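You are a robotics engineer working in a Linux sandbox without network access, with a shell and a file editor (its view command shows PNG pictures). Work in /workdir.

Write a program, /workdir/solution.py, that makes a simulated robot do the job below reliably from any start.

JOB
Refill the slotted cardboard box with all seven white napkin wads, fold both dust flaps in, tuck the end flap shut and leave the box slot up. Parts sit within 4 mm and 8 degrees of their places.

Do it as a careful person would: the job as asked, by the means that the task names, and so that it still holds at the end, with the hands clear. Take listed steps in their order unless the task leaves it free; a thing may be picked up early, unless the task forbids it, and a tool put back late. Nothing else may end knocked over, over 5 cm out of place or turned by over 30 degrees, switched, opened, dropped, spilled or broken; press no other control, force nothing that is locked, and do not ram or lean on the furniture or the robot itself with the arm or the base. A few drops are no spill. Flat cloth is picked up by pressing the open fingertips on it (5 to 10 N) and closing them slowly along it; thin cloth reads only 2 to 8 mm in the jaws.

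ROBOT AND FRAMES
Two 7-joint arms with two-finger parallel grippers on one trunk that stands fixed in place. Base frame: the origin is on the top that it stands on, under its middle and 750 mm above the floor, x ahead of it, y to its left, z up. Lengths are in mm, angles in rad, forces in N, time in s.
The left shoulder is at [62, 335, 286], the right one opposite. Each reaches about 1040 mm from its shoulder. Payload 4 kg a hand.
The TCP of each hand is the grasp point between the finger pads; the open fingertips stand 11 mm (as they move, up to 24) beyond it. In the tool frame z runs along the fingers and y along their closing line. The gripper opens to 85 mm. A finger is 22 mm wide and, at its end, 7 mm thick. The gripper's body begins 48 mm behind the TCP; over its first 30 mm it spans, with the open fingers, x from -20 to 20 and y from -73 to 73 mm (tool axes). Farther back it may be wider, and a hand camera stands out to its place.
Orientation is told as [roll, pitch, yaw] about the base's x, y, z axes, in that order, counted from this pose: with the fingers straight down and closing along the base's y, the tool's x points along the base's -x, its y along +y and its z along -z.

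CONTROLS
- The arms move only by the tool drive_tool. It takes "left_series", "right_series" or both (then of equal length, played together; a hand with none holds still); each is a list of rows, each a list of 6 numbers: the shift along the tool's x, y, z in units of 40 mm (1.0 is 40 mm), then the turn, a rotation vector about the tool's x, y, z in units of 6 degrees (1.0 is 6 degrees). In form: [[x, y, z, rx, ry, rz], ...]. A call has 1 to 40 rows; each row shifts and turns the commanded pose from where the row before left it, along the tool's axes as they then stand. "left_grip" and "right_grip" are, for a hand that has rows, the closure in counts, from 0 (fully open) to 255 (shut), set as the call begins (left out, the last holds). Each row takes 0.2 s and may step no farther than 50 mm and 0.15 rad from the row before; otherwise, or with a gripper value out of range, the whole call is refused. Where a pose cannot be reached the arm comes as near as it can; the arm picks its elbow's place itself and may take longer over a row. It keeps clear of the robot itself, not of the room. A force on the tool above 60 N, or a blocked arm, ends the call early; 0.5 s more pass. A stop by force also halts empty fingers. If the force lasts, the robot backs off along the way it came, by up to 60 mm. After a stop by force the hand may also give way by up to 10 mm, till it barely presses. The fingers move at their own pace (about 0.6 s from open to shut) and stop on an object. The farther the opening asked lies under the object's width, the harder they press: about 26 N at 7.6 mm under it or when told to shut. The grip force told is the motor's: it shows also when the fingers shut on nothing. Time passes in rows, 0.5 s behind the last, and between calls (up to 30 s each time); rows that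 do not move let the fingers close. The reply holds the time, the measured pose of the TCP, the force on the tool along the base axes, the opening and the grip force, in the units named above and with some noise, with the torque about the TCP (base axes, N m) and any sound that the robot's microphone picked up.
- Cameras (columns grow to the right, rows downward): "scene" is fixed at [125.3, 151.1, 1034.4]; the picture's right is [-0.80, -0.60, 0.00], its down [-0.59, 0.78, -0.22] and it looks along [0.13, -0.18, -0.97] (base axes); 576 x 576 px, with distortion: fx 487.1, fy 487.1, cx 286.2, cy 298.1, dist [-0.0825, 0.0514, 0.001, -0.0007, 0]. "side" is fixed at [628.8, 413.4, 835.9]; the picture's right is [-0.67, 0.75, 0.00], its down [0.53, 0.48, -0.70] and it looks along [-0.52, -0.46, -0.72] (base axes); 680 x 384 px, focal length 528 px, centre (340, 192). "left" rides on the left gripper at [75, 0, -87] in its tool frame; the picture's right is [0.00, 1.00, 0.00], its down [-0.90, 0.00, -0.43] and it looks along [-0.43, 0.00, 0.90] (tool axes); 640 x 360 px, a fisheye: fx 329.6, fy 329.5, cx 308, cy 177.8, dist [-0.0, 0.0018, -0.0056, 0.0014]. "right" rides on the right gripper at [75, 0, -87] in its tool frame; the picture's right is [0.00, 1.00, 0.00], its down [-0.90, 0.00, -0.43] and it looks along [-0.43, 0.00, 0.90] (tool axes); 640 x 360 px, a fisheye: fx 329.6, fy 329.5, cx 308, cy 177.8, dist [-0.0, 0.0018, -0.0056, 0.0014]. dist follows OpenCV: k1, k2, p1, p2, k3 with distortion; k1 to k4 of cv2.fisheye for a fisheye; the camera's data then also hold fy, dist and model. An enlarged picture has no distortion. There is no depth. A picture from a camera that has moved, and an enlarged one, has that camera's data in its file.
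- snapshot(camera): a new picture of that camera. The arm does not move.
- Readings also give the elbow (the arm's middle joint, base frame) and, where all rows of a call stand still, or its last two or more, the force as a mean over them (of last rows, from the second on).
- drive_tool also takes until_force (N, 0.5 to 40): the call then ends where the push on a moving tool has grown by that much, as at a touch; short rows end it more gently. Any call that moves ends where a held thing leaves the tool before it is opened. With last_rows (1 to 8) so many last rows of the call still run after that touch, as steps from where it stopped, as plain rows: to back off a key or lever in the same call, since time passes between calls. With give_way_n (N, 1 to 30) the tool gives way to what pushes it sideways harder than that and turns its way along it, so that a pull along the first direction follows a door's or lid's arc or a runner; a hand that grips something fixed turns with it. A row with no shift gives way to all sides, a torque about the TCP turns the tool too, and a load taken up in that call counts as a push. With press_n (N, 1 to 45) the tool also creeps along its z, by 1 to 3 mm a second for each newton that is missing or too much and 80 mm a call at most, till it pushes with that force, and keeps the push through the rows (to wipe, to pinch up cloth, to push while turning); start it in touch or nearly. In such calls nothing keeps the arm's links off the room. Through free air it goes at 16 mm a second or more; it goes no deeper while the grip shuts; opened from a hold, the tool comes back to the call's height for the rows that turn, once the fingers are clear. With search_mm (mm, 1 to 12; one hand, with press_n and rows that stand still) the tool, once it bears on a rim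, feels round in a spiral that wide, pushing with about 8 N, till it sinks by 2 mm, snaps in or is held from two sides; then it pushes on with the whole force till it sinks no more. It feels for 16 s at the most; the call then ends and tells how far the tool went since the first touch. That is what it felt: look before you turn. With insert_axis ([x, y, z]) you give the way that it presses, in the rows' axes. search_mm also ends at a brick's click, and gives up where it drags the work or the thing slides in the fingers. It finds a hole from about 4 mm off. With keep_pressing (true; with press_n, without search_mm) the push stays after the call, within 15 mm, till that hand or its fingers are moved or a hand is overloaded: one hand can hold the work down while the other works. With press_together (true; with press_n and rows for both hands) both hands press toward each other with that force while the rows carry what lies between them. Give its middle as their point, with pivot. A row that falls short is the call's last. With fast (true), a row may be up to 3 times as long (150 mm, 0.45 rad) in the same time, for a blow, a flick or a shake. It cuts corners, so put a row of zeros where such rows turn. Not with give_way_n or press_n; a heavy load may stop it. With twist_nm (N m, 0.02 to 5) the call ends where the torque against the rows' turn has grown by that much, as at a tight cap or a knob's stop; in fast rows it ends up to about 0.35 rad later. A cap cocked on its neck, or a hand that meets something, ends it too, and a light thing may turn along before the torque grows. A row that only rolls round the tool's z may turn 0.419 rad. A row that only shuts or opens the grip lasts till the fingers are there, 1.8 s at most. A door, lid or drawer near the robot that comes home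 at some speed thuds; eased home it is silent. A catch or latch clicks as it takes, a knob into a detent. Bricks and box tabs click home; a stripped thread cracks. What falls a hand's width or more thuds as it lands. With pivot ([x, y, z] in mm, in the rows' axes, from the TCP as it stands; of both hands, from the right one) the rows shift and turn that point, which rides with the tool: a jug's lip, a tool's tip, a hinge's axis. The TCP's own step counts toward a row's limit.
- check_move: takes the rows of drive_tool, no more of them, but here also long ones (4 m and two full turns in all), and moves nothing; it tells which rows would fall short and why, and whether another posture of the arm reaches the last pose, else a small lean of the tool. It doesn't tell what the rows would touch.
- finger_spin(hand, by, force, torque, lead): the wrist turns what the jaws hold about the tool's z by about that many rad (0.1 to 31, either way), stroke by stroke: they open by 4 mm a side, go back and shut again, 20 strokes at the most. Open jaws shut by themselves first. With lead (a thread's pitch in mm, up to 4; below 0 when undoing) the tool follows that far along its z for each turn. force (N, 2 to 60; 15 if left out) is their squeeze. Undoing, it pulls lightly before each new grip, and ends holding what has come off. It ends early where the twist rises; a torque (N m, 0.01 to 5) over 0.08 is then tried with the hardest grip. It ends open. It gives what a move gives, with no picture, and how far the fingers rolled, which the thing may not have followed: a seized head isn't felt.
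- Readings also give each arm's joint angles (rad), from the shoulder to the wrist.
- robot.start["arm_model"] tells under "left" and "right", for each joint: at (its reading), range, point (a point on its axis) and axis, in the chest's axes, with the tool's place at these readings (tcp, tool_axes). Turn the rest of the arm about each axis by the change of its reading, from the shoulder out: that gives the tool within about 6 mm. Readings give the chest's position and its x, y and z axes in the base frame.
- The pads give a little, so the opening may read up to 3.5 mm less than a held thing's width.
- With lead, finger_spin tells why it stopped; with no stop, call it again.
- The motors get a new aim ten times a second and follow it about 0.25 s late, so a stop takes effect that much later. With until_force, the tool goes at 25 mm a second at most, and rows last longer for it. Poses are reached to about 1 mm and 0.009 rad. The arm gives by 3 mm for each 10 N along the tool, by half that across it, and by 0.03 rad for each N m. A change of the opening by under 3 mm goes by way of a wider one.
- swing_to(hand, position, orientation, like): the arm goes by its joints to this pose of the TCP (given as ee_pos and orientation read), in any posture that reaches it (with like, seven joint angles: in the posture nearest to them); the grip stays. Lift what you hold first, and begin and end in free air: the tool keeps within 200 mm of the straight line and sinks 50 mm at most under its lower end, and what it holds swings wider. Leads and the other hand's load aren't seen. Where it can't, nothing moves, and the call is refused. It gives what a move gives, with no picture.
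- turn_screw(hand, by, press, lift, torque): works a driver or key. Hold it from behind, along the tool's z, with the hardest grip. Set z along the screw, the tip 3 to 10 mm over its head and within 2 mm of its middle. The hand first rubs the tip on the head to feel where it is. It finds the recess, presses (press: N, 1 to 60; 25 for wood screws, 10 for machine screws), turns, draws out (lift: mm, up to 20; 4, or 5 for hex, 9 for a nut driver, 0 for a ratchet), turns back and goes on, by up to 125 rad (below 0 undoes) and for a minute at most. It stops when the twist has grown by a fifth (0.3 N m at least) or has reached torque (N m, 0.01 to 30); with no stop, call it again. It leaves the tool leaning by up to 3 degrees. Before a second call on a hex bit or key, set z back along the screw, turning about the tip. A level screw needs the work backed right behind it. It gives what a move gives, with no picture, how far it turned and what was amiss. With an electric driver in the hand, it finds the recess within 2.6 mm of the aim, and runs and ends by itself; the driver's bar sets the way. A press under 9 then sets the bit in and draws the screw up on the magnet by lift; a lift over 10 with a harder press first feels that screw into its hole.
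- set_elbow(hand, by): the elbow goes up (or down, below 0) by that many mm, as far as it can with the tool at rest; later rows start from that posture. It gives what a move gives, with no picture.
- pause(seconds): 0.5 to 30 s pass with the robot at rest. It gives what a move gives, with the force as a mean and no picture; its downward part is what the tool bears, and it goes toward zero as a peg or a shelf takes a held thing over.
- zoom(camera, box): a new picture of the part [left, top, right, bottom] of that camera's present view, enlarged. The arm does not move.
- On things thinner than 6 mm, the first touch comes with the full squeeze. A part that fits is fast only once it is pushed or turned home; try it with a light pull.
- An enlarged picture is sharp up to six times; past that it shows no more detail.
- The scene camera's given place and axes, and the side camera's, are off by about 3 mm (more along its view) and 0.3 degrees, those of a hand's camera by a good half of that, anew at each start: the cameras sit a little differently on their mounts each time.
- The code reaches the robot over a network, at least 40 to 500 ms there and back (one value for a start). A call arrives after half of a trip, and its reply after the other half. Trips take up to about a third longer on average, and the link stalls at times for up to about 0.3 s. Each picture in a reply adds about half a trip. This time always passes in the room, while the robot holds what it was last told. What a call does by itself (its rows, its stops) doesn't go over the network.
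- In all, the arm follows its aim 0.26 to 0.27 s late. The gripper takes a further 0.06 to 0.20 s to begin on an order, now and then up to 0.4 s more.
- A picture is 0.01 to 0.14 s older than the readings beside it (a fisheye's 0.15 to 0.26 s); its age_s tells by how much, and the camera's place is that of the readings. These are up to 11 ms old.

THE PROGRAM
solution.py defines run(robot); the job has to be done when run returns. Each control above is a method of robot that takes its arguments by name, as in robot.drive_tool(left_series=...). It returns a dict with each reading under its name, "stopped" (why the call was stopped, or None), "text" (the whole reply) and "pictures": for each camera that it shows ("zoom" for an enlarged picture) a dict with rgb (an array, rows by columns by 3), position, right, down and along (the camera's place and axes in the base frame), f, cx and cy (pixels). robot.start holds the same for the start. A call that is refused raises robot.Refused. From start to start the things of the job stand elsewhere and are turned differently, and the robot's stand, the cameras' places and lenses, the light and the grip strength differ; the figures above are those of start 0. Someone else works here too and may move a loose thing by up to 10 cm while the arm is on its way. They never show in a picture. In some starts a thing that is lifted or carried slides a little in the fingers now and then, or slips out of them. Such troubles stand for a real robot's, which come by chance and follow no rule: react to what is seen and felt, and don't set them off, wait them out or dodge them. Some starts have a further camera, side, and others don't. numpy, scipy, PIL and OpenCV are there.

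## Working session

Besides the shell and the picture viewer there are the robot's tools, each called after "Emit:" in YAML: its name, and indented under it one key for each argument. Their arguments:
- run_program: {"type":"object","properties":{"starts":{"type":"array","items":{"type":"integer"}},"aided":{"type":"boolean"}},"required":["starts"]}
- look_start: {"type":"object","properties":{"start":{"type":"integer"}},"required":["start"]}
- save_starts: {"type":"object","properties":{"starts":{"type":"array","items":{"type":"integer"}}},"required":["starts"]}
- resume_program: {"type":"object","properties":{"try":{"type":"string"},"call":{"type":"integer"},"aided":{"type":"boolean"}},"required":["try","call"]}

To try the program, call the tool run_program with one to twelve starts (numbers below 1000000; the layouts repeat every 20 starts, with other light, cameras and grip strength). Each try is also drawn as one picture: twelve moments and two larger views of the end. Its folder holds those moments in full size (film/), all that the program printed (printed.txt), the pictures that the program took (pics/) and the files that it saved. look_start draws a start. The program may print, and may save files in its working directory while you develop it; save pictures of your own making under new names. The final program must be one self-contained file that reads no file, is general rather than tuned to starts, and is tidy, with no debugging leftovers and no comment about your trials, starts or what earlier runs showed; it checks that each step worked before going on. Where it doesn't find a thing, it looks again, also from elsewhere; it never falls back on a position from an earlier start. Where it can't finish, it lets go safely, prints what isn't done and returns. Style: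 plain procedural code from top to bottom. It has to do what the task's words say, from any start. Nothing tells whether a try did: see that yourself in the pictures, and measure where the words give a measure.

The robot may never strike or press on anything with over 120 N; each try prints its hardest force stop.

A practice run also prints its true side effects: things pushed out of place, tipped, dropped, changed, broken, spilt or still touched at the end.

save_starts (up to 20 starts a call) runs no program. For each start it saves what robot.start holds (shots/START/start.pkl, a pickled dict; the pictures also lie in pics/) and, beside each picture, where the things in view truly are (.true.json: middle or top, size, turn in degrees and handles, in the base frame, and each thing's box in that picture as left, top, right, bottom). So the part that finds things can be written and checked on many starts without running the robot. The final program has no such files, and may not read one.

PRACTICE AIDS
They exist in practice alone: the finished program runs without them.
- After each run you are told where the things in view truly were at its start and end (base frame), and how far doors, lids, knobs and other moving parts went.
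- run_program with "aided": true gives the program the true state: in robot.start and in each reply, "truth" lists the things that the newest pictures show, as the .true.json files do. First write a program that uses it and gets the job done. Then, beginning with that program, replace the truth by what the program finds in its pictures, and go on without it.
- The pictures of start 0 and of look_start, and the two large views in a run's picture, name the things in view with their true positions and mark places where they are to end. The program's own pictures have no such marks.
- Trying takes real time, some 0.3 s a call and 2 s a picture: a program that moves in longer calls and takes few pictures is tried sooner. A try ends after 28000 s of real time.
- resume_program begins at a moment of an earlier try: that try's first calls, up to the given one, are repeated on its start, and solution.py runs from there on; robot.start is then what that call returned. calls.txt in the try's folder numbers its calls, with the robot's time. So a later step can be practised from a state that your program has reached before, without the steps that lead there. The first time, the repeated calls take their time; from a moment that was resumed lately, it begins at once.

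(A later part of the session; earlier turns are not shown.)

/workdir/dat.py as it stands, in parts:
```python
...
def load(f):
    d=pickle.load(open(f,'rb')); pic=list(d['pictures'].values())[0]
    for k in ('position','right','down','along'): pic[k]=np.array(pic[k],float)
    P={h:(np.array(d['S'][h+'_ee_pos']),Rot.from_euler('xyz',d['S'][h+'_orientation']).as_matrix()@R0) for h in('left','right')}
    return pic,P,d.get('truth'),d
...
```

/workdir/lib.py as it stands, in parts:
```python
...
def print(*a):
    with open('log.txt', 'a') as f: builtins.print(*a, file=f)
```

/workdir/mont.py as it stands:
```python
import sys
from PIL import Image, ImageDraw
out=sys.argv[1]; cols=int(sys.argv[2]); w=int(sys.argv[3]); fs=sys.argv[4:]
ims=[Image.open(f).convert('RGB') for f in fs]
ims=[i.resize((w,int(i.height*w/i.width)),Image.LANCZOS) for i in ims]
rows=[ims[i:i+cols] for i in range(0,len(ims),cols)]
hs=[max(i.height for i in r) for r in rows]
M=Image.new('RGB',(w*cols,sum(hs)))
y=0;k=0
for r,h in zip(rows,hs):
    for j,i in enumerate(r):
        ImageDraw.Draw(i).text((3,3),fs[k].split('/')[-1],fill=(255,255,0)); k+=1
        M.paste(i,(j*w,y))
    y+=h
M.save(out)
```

View /workdir/v/a.png

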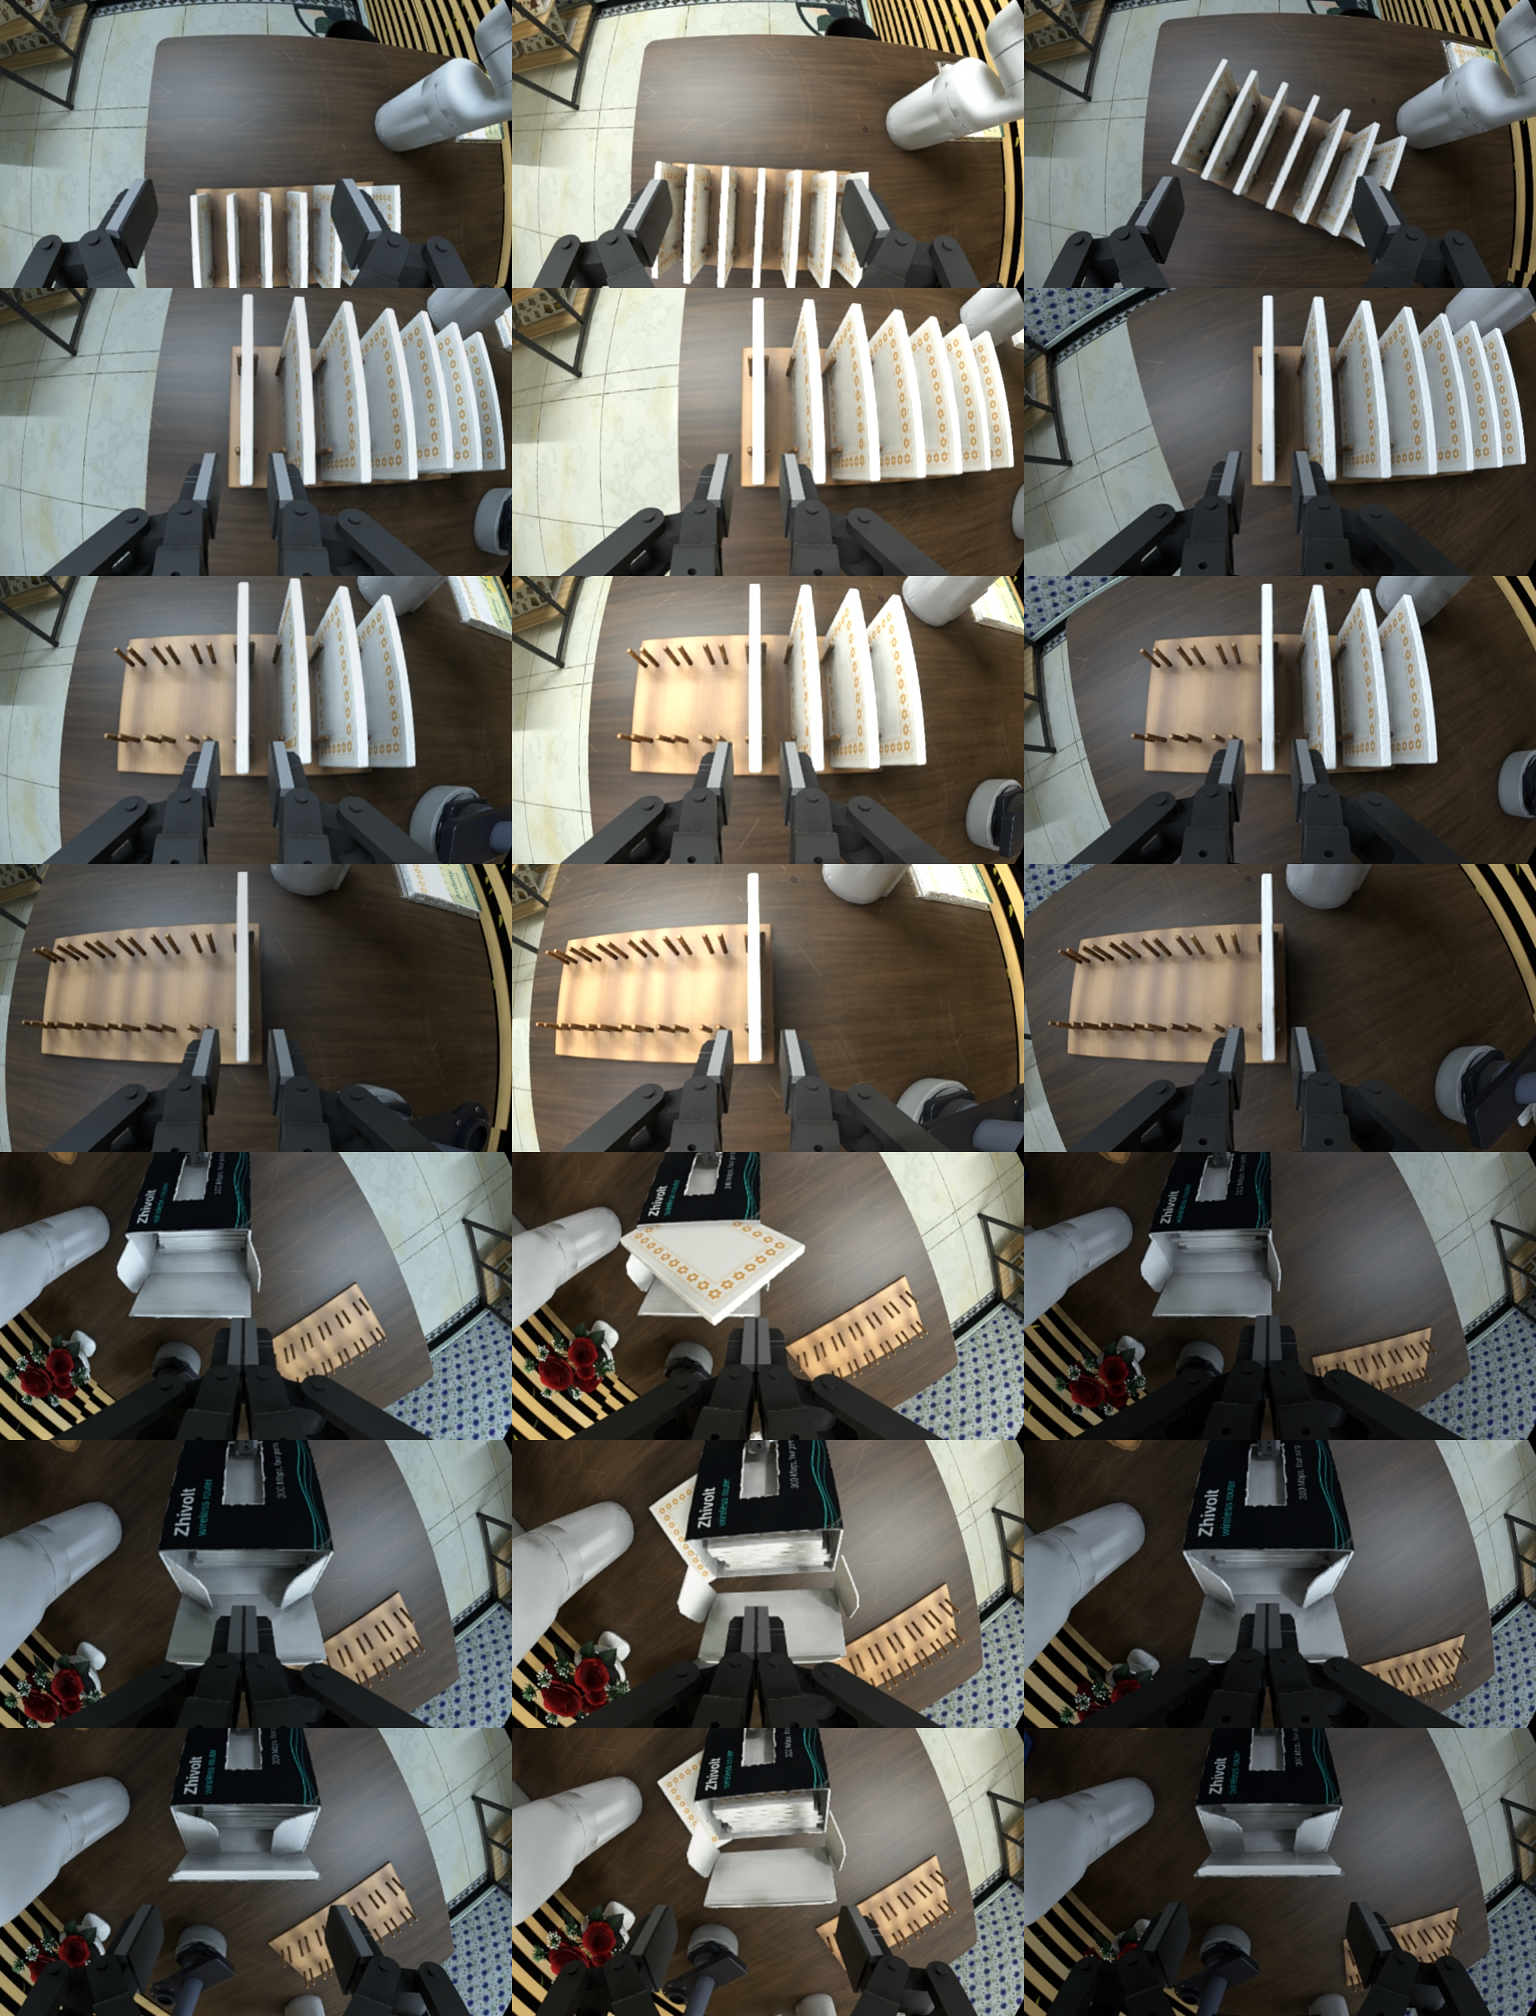

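```bash
cd /workdir && ls && cat lib.py && cat mk.sh last.sh
```

```text
a0.py
a1.py
am.py
dat.py
e1.py
e2.py
e3.py
e4.py
e5.py
e6.py
e7.py
e8.py
e9.py
kin.py
last.sh
lib.py
mk.sh
mont.py
pics
runs
setup.py
shots
solution.py
start0
summ.py
t1.py
t2.py
tools.py
v
import numpy as np, cv2
from scipy.spatial.transform import Rotation as Rot
R0 = np.diag([-1.0, 1.0, -1.0])
X, Y, Z = np.eye(3)
S = {}
CMD = {}

def note(r):
    S.update(r)
    return r

def begin(robot):
    note(robot.start)
    S['cams'] = robot.start.get('pictures')
    for h in ('left', 'right'): CMD[h] = pose(h)
    learn_arms(robot.start.get('arm_model', AM0), np.array(S['chest position']))

def pose(hand):
    return np.array(S[hand + '_ee_pos'], float), Rot.from_euler('xyz', S[hand + '_orientation']).as_matrix() @ R0

def rpy(R):
    return [float(v) for v in Rot.from_matrix(R @ R0).as_euler('xyz')]

def unit(v):
    return np.array(v, float) / np.linalg.norm(v)

def turn(axis, deg):
    return Rot.from_rotvec(unit(axis) * np.radians(deg)).as_matrix()

def frame(z, y):
    z = unit(z); y = unit(np.array(y, float) - z * (np.array(y, float) @ z))
    return np.column_stack([np.cross(y, z), y, z])

def frame_x(z, x):
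    return frame(z, np.cross(z, x))

def rows_to(p0, Ra, p1, Rb, step=40.0, turn=0.13):
    rv = Rot.from_matrix(Ra.T @ Rb).as_rotvec()
    n = max(1, int(np.ceil(max(np.linalg.norm(p1 - p0) / step, np.linalg.norm(rv) / turn))))
    rows = []
    for i in range(n):
        Ri = Ra @ Rot.from_rotvec(rv * i / n).as_matrix()
        rows.append([*(Ri.T @ (p1 - p0) / n / 40.0), *(rv / n / np.radians(6))])
    return [[float(v) for v in r] for r in rows]

def path_rows(hand, pts, step=40.0, turn=0.13, start=None):
    p, R = start or CMD[hand]
    rows = []
    for q, Q in pts:
        q = np.array(q, float); Q = R if Q is None else Q
        rows += rows_to(p, R, q, Q, step, turn)
        p, R = q, Q
    return rows, (p, R)

def extra(r):
    return ' | '.join(l for l in r['text'].split('\n') if not l.startswith(('left_', 'right_', 'chest', 'time_s', 'truth')) and 'joints allow' not in l)

def show(hand, r, end=None):
    p, R = pose(hand)
    e = '' if end is None else 'err %s %.3f' % ((p - end[0]).round(1), Rot.from_matrix(R.T @ end[1]).magnitude())
    print(hand[0], 't=%.1f' % S['time_s'], p.round(1), e, 'F', S[hand + '_ft_force'], 'gap', S[hand + '_finger_gap'], S[hand + '_grasp_force'], ('q %s' % np.round(S[hand + '_joint angles'], 1).tolist()) if S.get('showq') else '', r['stopped'] or '', extra(r))

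def go(robot, hand, pts, grip=None, step=40.0, turn=0.13, rest=1, **kw):
    rows, end = path_rows(hand, pts, step, turn)
    rows += [[0.0] * 6] * rest
    ok = True
    while rows and ok:
        a = {hand + '_series': rows[:40]}
        if grip is not None: a[hand + '_grip'] = int(grip)
        r = note(robot.drive_tool(**a, **kw))
        rows = rows[40:]
        ok = not r['stopped'] and 'out of reach' not in r['text']
    CMD[hand] = end if ok else pose(hand)
    show(hand, r, end)
    return ok

def swing(robot, hand, p, R, like=None):
    a = {} if like is None else {'like': [float(v) for v in like]}
    try: r = note(robot.swing_to(hand=hand, position=[float(v) for v in p], orientation=rpy(R), **a))
    except robot.Refused as e:
        print('swing refused', e); return False
    CMD[hand] = (np.array(p, float), R)
    show(hand, r, CMD[hand])
    return True

def project(pic, P):
    P = np.atleast_2d(np.array(P, float)) - pic['position']
    x, y, z = P @ pic['right'], P @ pic['down'], P @ pic['along']
    if pic.get('model') == 'fisheye':
        r = np.hypot(x, y) + 1e-9; t = np.arctan2(r, z); k = pic['dist']
        td = t * (1 + k[0] * t**2 + k[1] * t**4 + k[2] * t**6 + k[3] * t**8)
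        u, v = x * td / r, y * td / r
    else:
        u, v = x / z, y / z
        if pic.get('model') == 'radial':
            k1, k2, p1, p2, k3 = pic['dist']; r2 = u * u + v * v
            g = 1 + k1 * r2 + k2 * r2**2 + k3 * r2**3
            u, v = u * g + 2 * p1 * u * v + p2 * (r2 + 2 * u * u), v * g + p1 * (r2 + 2 * v * v) + 2 * p2 * u * v
    return np.column_stack([pic['cx'] + pic['f'] * u, pic['cy'] + pic.get('fy', pic['f']) * v])

def tell(things, wads=False):
    out = {t['name']: t for t in things}
    b = out.get('slotted cardboard box')
    print('   TRUTH', b and (b['centre'], b['yaw'], b['tilt']), {k[:5]: out[k]['now'] for k in sorted(out) if 'now' in out[k]})
    if wads: print('      ', [(t['centre'], t['yaw'], t['tilt']) for t in things if 'wad' in t['name']])

def zoom_at(robot, cam, P, half, wads=False):
    if not S.get('cams') or cam not in S['cams']:
        S['cams'] = dict(S.get('cams') or {}, **robot.snapshot(camera=cam)['pictures'])
    u, v = project(S['cams'][cam], P)[0]
    r = robot.zoom(camera=cam, box=[int(u - half), int(v - half), int(u + half), int(v + half)])
    if 'truth' in r: tell(r['truth'], wads)
    return r

def snap(robot, cam, wads=False):
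    r = robot.snapshot(camera=cam)
    if 'truth' in r: tell(r['truth'], wads)
    return r

def still(robot, hand, grip, n=4):
    r = note(robot.drive_tool(**{hand + '_series': [[0] * 6] * n, hand + '_grip': int(grip)}))
    show(hand, r)
    return r

def counts(gap):
    return int(np.clip(round(255 * (1 - gap / 85.0)), 0, 255))

ARM = {}
def learn_arms(model, chest):
    for h, m in model.items():
        ARM[h] = dict(at=np.array(m['at']), top=np.array(m['range'])[:, 1], point=np.array(m['point']) + chest,
                      axis=np.array([unit(a) for a in m['axis']]), tcp=np.array(m['tcp']) + chest, R=np.array(m['tool_axes']).T)

def chain(hand, q):
    m = ARM[hand]; R = np.eye(3); t = np.zeros(3); P = []; A = []
    for i in range(7):
        p = R @ m['point'][i] + t; a = R @ m['axis'][i]; P.append(p); A.append(a)
        K = np.array([[0, -a[2], a[1]], [a[2], 0, -a[0]], [-a[1], a[0], 0]]); d = q[i] - m['at'][i]
        Q = np.eye(3) + np.sin(d) * K + (1 - np.cos(d)) * K @ K
        R = Q @ R; t = Q @ (t - p) + p
    return R @ m['tcp'] + t, R @ m['R'], np.array(P), np.array(A)

def twist(a, u, v):
    u = u - a * (a @ u); v = v - a * (a @ v)
    return np.arctan2(a @ np.cross(u, v), u @ v)

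def postures(hand, p, R, swivels=range(-90, 91, 15)):
    tip, _, P, A0 = chain(hand, np.zeros(7))
    sh = np.r_[P[0][:2], P[1][2]]; up, fore = P[3][2] - P[1][2], P[5][2] - P[3][2]
    w = p - (tip[2] - P[5][2]) * R[:, 2]; d = np.linalg.norm(w - sh); out = []
    if not abs(up - fore) < d < up + fore: return out
    u = (w - sh) / d; c = (up**2 - fore**2 + d * d) / (2 * d); r = np.sqrt(up**2 - c * c)
    top = unit(Z - u * u[2])
    for s in np.radians(list(swivels)):
        e = sh + u * c + r * (np.cos(s) * top + np.sin(s) * np.cross(u, top))
        a, b = unit(e - sh), unit(w - e)
        for sign in (1, -1):
            q = np.array([0, np.arccos(a[2]), 0, np.arccos(a @ b), 0, sign * np.arccos(b @ R[:, 2]), 0])
            for j, aim in ((0, a), (2, b), (4, R[:, 2])):
                A = chain(hand, q)[3]
                q[j] = twist(A[j], np.sign(A0[j + 2][2]) * A[j + 2], aim)
            _, Q, _, A = chain(hand, q)
            q[6] = twist(A[6], Q[:, 0], R[:, 0])
            out.append((q, e))
    return out

def best_posture(hand, p, R, wrist=None):
    best = None
    for q, e in postures(hand, p, R):
        room = ARM[hand]['top'] - np.abs(q)
        if room.min() < 0.01 or (wrist and q[5] * wrist < 0): continue
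        cost = (1 / (room + 0.15) ** 2).sum() + (400 / max(np.hypot(*e[:2]) - 60, 1)) ** 2 + (max(0, 600 - e[2]) / 100) ** 2 + 0.5 / (abs(q[5]) + 0.1) ** 2
        if best is None or cost < best[0]: best = (cost, q)
    return best[1] if best else None

def reach(robot, hand, p, R, wrist=None):
    q = best_posture(hand, np.array(p, float), R, wrist)
    print('like', None if q is None else q.round(1))
    return swing(robot, hand, p, R, q)

import builtins
def print(*a):
    with open('log.txt', 'a') as f: builtins.print(*a, file=f)
#!/bin/bash
cat am.py lib.py "$@" > solution.py
#!/bin/bash
d=$(ls -d runs/* | tail -1); echo $d; cat $(find $d -name log.txt) | cut -c1-${3:-300}; python3 mont.py v/a.png ${1:-3} ${2:-560} $(ls $d/pics/*.png | grep -v '/000_')
```

```bash
cd /workdir && cat a1.py && echo ------- && cat e9.py && echo ------ && cat dat.py tools.py am.py | cut -c1-220
```

```text
import pickle
TH = np.radians(50); AH = unit([-0.6, -0.8, 0])
A = AH * np.cos(TH) + Z * np.sin(TH); N = -AH * np.sin(TH) + Z * np.cos(TH); W = np.cross(N, A)
LT = np.array([330, 290, 85.0])
MO = LT + 154 * A - 89 * N
def M(a, w, n): return MO + a * A + w * W + n * N
def ahead(gap): return 11 + 57.5*(np.sqrt(1-((gap/2-6)/57.5)**2)-np.sqrt(1-(36.5/57.5)**2))
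PHI=np.radians(35); GE,GU=58,42
K=[0]
def look(robot,cam,tag):
    r=robot.snapshot(camera=cam); K[0]+=1
    d={k:v for k,v in r.items() if k not in('text',)}; d['S']={k:v for k,v in S.items() if k.startswith(('left_','right_'))}
    pickle.dump(d,open('d%03d_%s.pkl'%(K[0],tag),'wb'))
    T=r['truth']; b=[t for t in T if 'slotted' in t['name']]
    s='  LOOK %s t=%.0f'%(tag,S['time_s'])
    if b:
        p,R=pose('left'); s+=' box %s yaw %s tilt %s inhand %s'%(b[0]['centre'],b[0]['yaw'],b[0]['tilt'],(R.T@(b[0]['centre']-p)).round(0))
    p,R=pose('right')
    for t in T:
        if 'wad' in t['name'] and t['centre'][2]>130 and np.linalg.norm(t['centre']-p)<130: s+=' wad %s %s %s'%((R.T@(t['centre']-p)).round(0),t['yaw'],t['tilt'])
    s+=' '+str({t['name'][:2]:t['now'] for t in T if 'now' in t})
    print(s)
    return T
def tip(R, a, w, n, gap=0): return (M(a, w, n) - ahead(gap) * R[:, 2], R)
def boxof(T):
    b=[t for t in T if 'slotted' in t['name']][0]
    a=np.radians(b['yaw']); L=np.array([np.cos(a),np.sin(a),0]); L*=np.sign(L[1])
    return np.array([*b['centre'][:2],0.]),L
def wadsof(T): return sorted([t for t in T if 'wad' in t['name'] and t['centre'][1]<0 and 55<t['centre'][2]<67],key=lambda t:-t['centre'][0])
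def wadpose(t):
    a=np.radians(t['yaw']); e=np.array([np.cos(a),np.sin(a),0]); e*=np.sign(e[1])
    return np.array(t['centre'])+GE*e+GU*Z, e, frame_x(-e*np.sin(PHI)-Z*np.cos(PHI),-e)
def show(hand, r, end=None):
    p, R = pose(hand); F=np.linalg.norm(S[hand + '_ft_force']); x=extra(r)
    e=0 if end is None else np.linalg.norm(p-end[0])
    if F>3 or e>6 or r['stopped'] or x or S.get('showq'):
        print(hand[0], 't=%.1f' % S['time_s'], p.round(0), 'err %.1f'%e, 'F', S[hand + '_ft_force'], 'gap', S[hand + '_finger_gap'], 'q %s' % np.round(S[hand + '_joint angles'], 1).tolist(),'elb',np.round(S[hand+'_elbow']), r['stopped'] or '', x)
def swing_joints(robot,hand,q,splits=2):
    if swing(robot,hand,*chain(hand,q)[:2],q): return True
    mid=(np.array(S[hand+'_joint angles'])+q)/2
    return splits>0 and swing_joints(robot,hand,mid,splits-1) and swing_joints(robot,hand,q,splits-1)
READY=(np.array([330,-220,300.]),frame_x(-Y*np.sin(PHI)-Z*np.cos(PHI),-Y))
def get_ready(robot):
    q1=best_posture('right',*READY,-1); q0=np.array(S['right_joint angles'])
    if q0[5]>0:
        qm=(q0+q1)/2; qm[1]=0.1; qm[3]=2.15; qm[2]=qm[0]; qm[5]=-0.3
        if not swing_joints(robot,'right',qm): return False
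    return swing(robot,'right',*READY,q1) or swing_joints(robot,'right',q1)
def run(robot):
    begin(robot); S['showq']=1
    T=robot.start['truth']; C,L=boxof(T); ws=wadsof(T); print('box',C,L.round(2),len(ws),[w['centre'] for w in ws][::3],ws[0]['yaw'])
    RL=frame(-Z,L)
    go(robot,'left',[([400,150,300],RL),(C+65*L+30*X+210*Z,RL)],grip=counts(70),rest=2)
    C,L=boxof(look(robot,'left','boxhigh')); RL=frame(-Z,L)
    go(robot,'left',[(C+65*L+135*Z,RL)],step=20,rest=2)
    C,L=boxof(look(robot,'left','boxlow')); RL=frame(-Z,L)
    go(robot,'left',[(C+65*L+135*Z,RL),(C+65*L+90*Z,RL)],step=10)
    still(robot,'left',255,4)
    look(robot,'left','boxgrip')
    home=CMD['left']
    go(robot,'left',[(C+85*L+98*Z,RL),(C+110*L+120*Z,RL),([330,280,120],frame(-Z,-AH)),(LT,frame(-N,-A))],step=20,turn=0.08,rest=2)
    look(robot,'left','boxwork')
    for k in range(7):
        if not get_ready(robot): return
        if k==0: ws=wadsof(look(robot,'right','survey'))
        p,e,R=wadpose(ws[0])
        S['showq']=k in(0,6)
        go(robot,'right',[(p+120*Z+20*e,R),(p+70*Z+20*e,R)],grip=counts(24),rest=2)
        S['showq']=0
        ws=wadsof(look(robot,'right','hover%d'%k))
        p2,e,R=wadpose(ws[0])
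        if np.linalg.norm(p2-p)>3: print('WAD MOVED',p,p2)
        p=p2; ws=ws[1:]
        go(robot,'right',[(p+70*Z+20*e,R),(p-40*R[:,2],R),(p,R)],step=10)
        still(robot,'right',255,3)
        if not go(robot,'right',[(p+60*Z,R),(p+130*Z,R)],step=15): look(robot,'scene','lost'); return
        look(robot,'right','lift%d'%k)
        s=np.radians(10); E=A*np.cos(s)+N*np.sin(s)
        Q=frame_x(-E*np.sin(PHI)-W*np.cos(PHI),W)
        at=lambda d:(M(0,GU,70)+d*E,Q)
        S['showq']=k in(0,6)
        if not go(robot,'right',[([290,-120,380],Q),at(250),at(190)],rest=2): look(robot,'scene','lost'); return
        S['showq']=0
        look(robot,'right','front%d'%k)
        if not go(robot,'right',[at(70)],step=8): look(robot,'scene','lost'); return
        still(robot,'right',counts(20),3)
        go(robot,'right',[at(150),at(230)]+[([290,-60,380],Q),READY]*(k<6))
    look(robot,'left','boxfull')
    S['showq']=1
    f=np.radians(40); RR=frame_x(-A*np.cos(f)-N*np.sin(f),N)
    if not go(robot,'right',[tip(RR,120,60,150)],grip=255): return
    S['showq']=0
    look(robot,'right','mouth')
    for sg in (1,-1):
        go(robot,'right',[tip(RR,60,95*sg,110),tip(RR,22,95*sg,55)],step=15)
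        go(robot,'right',[tip(RR,a,w*sg,55) for a,w in [(22,62),(16,45),(7,38)]],step=4)
        go(robot,'right',[tip(RR,25,30*sg,70),tip(RR,60,0,110)],step=10)
    look(robot,'right','folded')
    go(robot,'right',[tip(RR,45,0,95,80)],grip=counts(80),rest=3)
    go(robot,'right',[tip(RR,15,0,58,80)],step=6,rest=0)
    go(robot,'right',[tip(RR,8,0,58,80)],step=2,rest=4)
    go(robot,'right',[tip(RR,15,0,66,80)],step=2,rest=0)
    go(robot,'right',[tip(RR,45,0,120,80),tip(RR,110,0,130,80)],step=10)
    look(robot,'right','pressed')
    f=np.radians(22); G=12
    RR=frame_x(-A*np.cos(f)-N*np.sin(f),W)
    up=N*np.cos(f)-A*np.sin(f)
    def f2(an,back=0): return (M(an[0],0,an[1])-up*G/2-(ahead(G)+back)*RR[:,2],RR)
    def on(al,be,slack=0,deep=0):
        al=np.radians(al); t=G*np.cos(np.pi/2-f-al)-1-slack; r=77.5+t*np.tan(np.radians(be))-deep
        return np.array([0,2])+r*np.array([np.sin(al),np.cos(al)])+t*np.array([-np.cos(al),np.sin(al)])
    S['showq']=1
    if not go(robot,'right',[f2(on(44,0,3),40)],grip=counts(G),rest=2): return
    S['showq']=0
    look(robot,'right','pretuck')
    D=5
    go(robot,'right',[f2(on(44,0,3),8),f2(on(44,0,3),0),f2(on(40,-10)),f2(on(32,-20))]+[f2(on(a,-20,0,D)) for a in(24,17,13,10,8,6)],step=2,rest=2)
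    look(robot,'right','entering')
    a,n=on(6,-20)
    go(robot,'right',[f2((a,n+7.5))],step=2)
    go(robot,'right',[f2((a-14,n+7.5))],step=1.5,until_force=4)
    go(robot,'right',[f2((a,n+7.5),40)],step=8)
    look(robot,'right','tucked')
    go(robot,'right',[f2((a,n+7.5),100),([300,-150,380],RR)])
    S['showq']=1
    p,RL=home
    go(robot,'left',[([330,280,120],frame(-Z,-AH)),(p+30*Z,RL),(p+6*Z,RL)],step=20,turn=0.08)
    go(robot,'left',[(p-3*Z,RL)],step=2,until_force=4)
    still(robot,'left',counts(66),3)
    go(robot,'left',[(p+50*Z,RL),(p+150*Z+50*X,RL)],step=20)
    look(robot,'left','done')
-------
def run(robot):
    begin(robot)
    f=np.radians(22); G=20
    RR=frame_x(-A*np.cos(f)-N*np.sin(f),W)
    up=N*np.cos(f)-A*np.sin(f)
    def f2(an,back=0): return (M(an[0],0,an[1])-up*G/2-(ahead(G)+back)*RR[:,2],RR)
    def on(al,be,t,deep=0):
        al=np.radians(al); be=np.radians(be); r=77.5+t*np.sin(be)-deep
        return np.array([0,2])+r*np.array([np.sin(al),np.cos(al)])+t*np.cos(be)*np.array([-np.cos(al),np.sin(al)])
    def rep(tag,pic=False):
        r=robot.snapshot(camera='right'); T=r['truth']; F=np.array(S['right_ft_force'])
        g=lambda n:[t for t in T if t['name']==n][0]
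        p,R=pose('right'); gap=S['right_finger_gap']; edge=p+up*gap/2+ahead(gap)*R[:,2]
        fold=np.array(g('tuck tab')['pivot']); hinge=np.array(g('box end flap')['pivot'])
        rad=fold-hinge; rad=unit(rad-W*(rad@W)); tan=np.cross(W,rad); tan*=-np.sign(tan@A)
        lo=edge-up*gap
        print(tag,'al',g('box end flap')['now'],'be',g('tuck tab')['now'],'edge t,r',np.round([(edge-fold)@tan,(edge-fold)@rad],1),'low',np.round((lo-fold)@tan,1),'F a,n',np.round([F@A,F@N],1),'gap',gap,'hinge',np.round([(hinge-MO)@A,(hinge-MO)@N],1),'len',np.round((fold-hinge)@rad,1))
    go(robot,'right',[f2(on(44,45,10),40)],grip=counts(G),rest=2)
    go(robot,'right',[f2(on(44,45,10),6)],step=6,rest=2); rep('pre')
    D=9
    go(robot,'right',[f2(on(*x)) for x in [(44,45,10,0),(43,20,10,0),(41,0,10,0),(34,-10,10,D/3),(26,-20,10,D*2/3),(18,-20,10,D)]],step=2,rest=2); rep('18')
    for al,be,t,d in [(14,-20,10,D),(11,-20,9.5,D),(9,-20,9,D),(7.5,-20,8.5,D)]:
        go(robot,'right',[f2(on(al,be,t,d))],step=2,rest=2); rep(str((al,be,t,d)))
    a,n=on(7.5,-20,8.5)
    go(robot,'right',[f2((a,n+2)),f2((a,n+9))],step=2,rest=2); rep('up')
    for d in (4,9):
        go(robot,'right',[f2((a-d,n+9))],step=2,rest=2); rep('push')
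    go(robot,'right',[f2((a,n+9),40)],step=8)
    rep('end')
------
import pickle,glob,numpy as np,cv2
from scipy.spatial.transform import Rotation as Rot
from PIL import Image
np.set_printoptions(precision=1,suppress=True,linewidth=220)
R0=np.diag([-1.,1,-1])
def load(f):
    d=pickle.load(open(f,'rb')); pic=list(d['pictures'].values())[0]
    for k in ('position','right','down','along'): pic[k]=np.array(pic[k],float)
    P={h:(np.array(d['S'][h+'_ee_pos']),Rot.from_euler('xyz',d['S'][h+'_orientation']).as_matrix()@R0) for h in('left','right')}
    return pic,P,d.get('truth'),d
def files(tag,runs='*'): return sorted(glob.glob(f'runs/{runs}/d*_{tag}.pkl'))
def save(im,name='v/a.png',s=1):
    im=np.ascontiguousarray(im)
    if im.dtype!=np.uint8: im=np.clip(im,0,255).astype(np.uint8)
    if s!=1: im=cv2.resize(im,None,fx=s,fy=s,interpolation=cv2.INTER_CUBIC)
    Image.fromarray(im).save(name)
def tile(ims,cols):
    h=max(i.shape[0] for i in ims); w=max(i.shape[1] for i in ims); M=np.zeros((h*((len(ims)+cols-1)//cols),w*cols,3),np.uint8)
    for k,i in enumerate(ims):
        i=np.clip(i,0,255).astype(np.uint8)
        if i.ndim==2: i=np.dstack([i]*3)
        M[k//cols*h:k//cols*h+i.shape[0],k%cols*w:k%cols*w+i.shape[1]]=i
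    return M
import json, numpy as np, cv2, pickle
from PIL import Image
from lib import *
def loadpic(path):
    d=json.load(open(path.replace('.png','.json')))
    for k in ('position','right','down','along','dist'):
        if k in d: d[k]=np.array(d[k],float)
    d['rgb']=np.array(Image.open(path).convert('RGB'))
    return d
def rays(pic,uv):
    uv=np.atleast_2d(np.array(uv,float))
    K=np.array([[pic['f'],0,pic['cx']],[0,pic.get('fy',pic['f']),pic['cy']],[0,0,1]])
    if pic.get('model')=='fisheye': n=cv2.fisheye.undistortPoints(uv[:,None],K,np.array(pic['dist']))[:,0]
    elif pic.get('model')=='radial': n=cv2.undistortPoints(uv[:,None],K,np.array(pic['dist']))[:,0]
    else: n=(uv-[pic['cx'],pic['cy']])/pic['f']
    return n[:,:1]*pic['right']+n[:,1:]*pic['down']+pic['along']
def onz(pic,uv,z):
    d=rays(pic,uv); return pic['position']+d*((z-pic['position'][2])/d[:,2])[:,None]
def ortho(pic,o,ex,ey,w,h,s):
    u,v=np.meshgrid(np.arange(-w/2,w/2,1/s),np.arange(-h/2,h/2,1/s))
    P=np.array(o)+u[...,None]*np.array(ex)+v[...,None]*np.array(ey)
    m=project(pic,P.reshape(-1,3)).reshape(*u.shape,2).astype('f4')
    return cv2.remap(pic['rgb'],m[...,0],m[...,1],cv2.INTER_CUBIC)
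def grid(im,w,h,s,step=10):
    im=im.copy(); o=im.copy()
    for a in range(-int(w/2)//step*step,int(w/2)+1,step):
        x=int((a+w/2)*s); cv2.line(o,(x,0),(x,im.shape[0]),(255,0,0) if a%50==0 else (255,255,0),1)
    for a in range(-int(h/2)//step*step,int(h/2)+1,step):
        y=int((a+h/2)*s); cv2.line(o,(0,y),(im.shape[1],y),(255,0,0) if a%50==0 else (255,255,0),1)
    im=cv2.addWeighted(im,.7,o,.3,0)
    for a in range(-int(w/2)//step*step,int(w/2)+1,step*2): cv2.putText(im,str(a),(int((a+w/2)*s)+1,10),0,.35,(0,255,0))
    for a in range(-int(h/2)//step*step,int(h/2)+1,step*2): cv2.putText(im,str(a),(0,int((a+h/2)*s)-2),0,.35,(0,255,0))
    return im
AM0 = {'left': {'at': [0.34383, 0.74735, -0.33563, 0.9067, 0.22724, 1.51687, 2.53317], 'range': [[-3.05433, 3.05433], [-2.19911, 2.19911], [-3.05433, 3.05433], [0.03491, 2.53073], [-3.05433, 3.05433], [-2.04204, 2.04204]
```

```bash
cd /workdir && ls shots/3/pics runs runs/013_start0 | head -120; python3 -c "
import json
t=json.load(open('shots/3/pics/000_scene.true.json'))
for x in t: print(x)
"; cat shots/3/pics/000_scene.json; cat t2.py; nproc
```

```text
runs:
002_start1
003_start1
004_start1
005_start1
006_start1
007_start1
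008_start1
009_start1
010_start1
011_start1
012_start0
012_start3
012_start9
013_start0
013_start3
013_start9
014_start0
015_start0

runs/013_start0:
calls.txt
d001_boxhigh.pkl
d002_boxlow.pkl
d003_boxgrip.pkl
d004_boxwork.pkl
d005_survey.pkl
d006_hover0.pkl
d007_lift0.pkl
d008_front0.pkl
d009_hover1.pkl
d010_lift1.pkl
d011_front1.pkl
d012_hover2.pkl
d013_lift2.pkl
d014_front2.pkl
d015_hover3.pkl
d016_lift3.pkl
d017_front3.pkl
d018_hover4.pkl
d019_lift4.pkl
d020_front4.pkl
d021_hover5.pkl
d022_lift5.pkl
d023_front5.pkl
d024_hover6.pkl
d025_lift6.pkl
d026_front6.pkl
d027_boxfull.pkl
d028_mouth.pkl
d029_folded.pkl
d030_pressed.pkl
d031_pretuck.pkl
d032_entering.pkl
d033_tucked.pkl
d034_done.pkl
film
film.png
log.txt
pics
printed.txt
solution.py

shots/3/pics:
000_left.json
000_left.png
000_left.true.json
000_right.json
000_right.png
000_right.true.json
000_scene.json
000_scene.png
000_scene.true.json
000_side.json
000_side.png
000_side.true.json
time_s
things
{"position": [462.9, -144.4, 959.3], "right": [0.3604, 0.9328, 0.0], "down": [0.8795, -0.3398, -0.3332], "along": [-0.3108, 0.1201, -0.9429], "f": 516.6, "cx": 286.2, "cy": 298.1, "fy": 516.6, "dist": [-0.0825, 0.0514, 0.001, -0.0007, 0], "model": "radial", "age_s": 0.024}from dat import *
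from lib import project
from scipy.ndimage import gaussian_filter1d as g1
PHI=np.radians(35)
for f in files('lift?'):
    pic,P,T,d=load(f); p,R=P['right']
    e=-R[:,0]*np.cos(PHI)-R[:,2]*np.sin(PHI); u=R[:,0]*np.sin(PHI)-R[:,2]*np.cos(PHI); m=R[:,1]
    w=[t for t in T if 'wad' in t['name'] and t['centre'][2]>130 and np.linalg.norm(t['centre']-p)<130][0]
    c=np.array(w['centre'])-p; o=pic['position']
    bs=np.radians(np.arange(-38,-5,.5)); ms=np.arange(-.1,.1,.0005)
    D=-u[None]*np.cos(bs)[:,None]+e[None]*np.sin(bs)[:,None]
    Q=o+100*(D[:,None]+ms[None,:,None]*m)
    uv=project(pic,Q.reshape(-1,3)).reshape(len(bs),len(ms),2).astype('f4')
    im=cv2.remap(pic['rgb'][...,2].astype('f4'),uv[...,0],uv[...,1],cv2.INTER_CUBIC)
    G=g1(im,3,axis=1,order=1)
    def pk(v,s):
        i=v.argmax(); i=min(max(i,1),len(v)-2); return s+i+.5*(v[i-1]-v[i+1])/(v[i-1]-2*v[i]+v[i+1]-1e-9)
    W=np.array([(pk(-r[220:340],220)-pk(r[60:180],60))*.0005 for r in G])
    rho=8/W; pe=(o-p)@e+rho*np.sin(bs); pu=(o-p)@u-rho*np.cos(bs)
    k=np.polyfit(pe,pu,1)
    print(f[9:],'true e,u',np.array([c@e,c@u]),'top u',(c@u+53).round(1),'| pu',pu[::11],'slope %.1f u(-58) %.1f'%(np.degrees(k[0]),np.polyval(k,-58)))
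2
```

```bash
cd /workdir && python3 mont.py v/a.png 4 480 $(for s in 0 1 2 3 4 5 6 7 8 9 10 11; do echo shots/$s/pics/000_scene.png; done)
```

```text
(no output)
```

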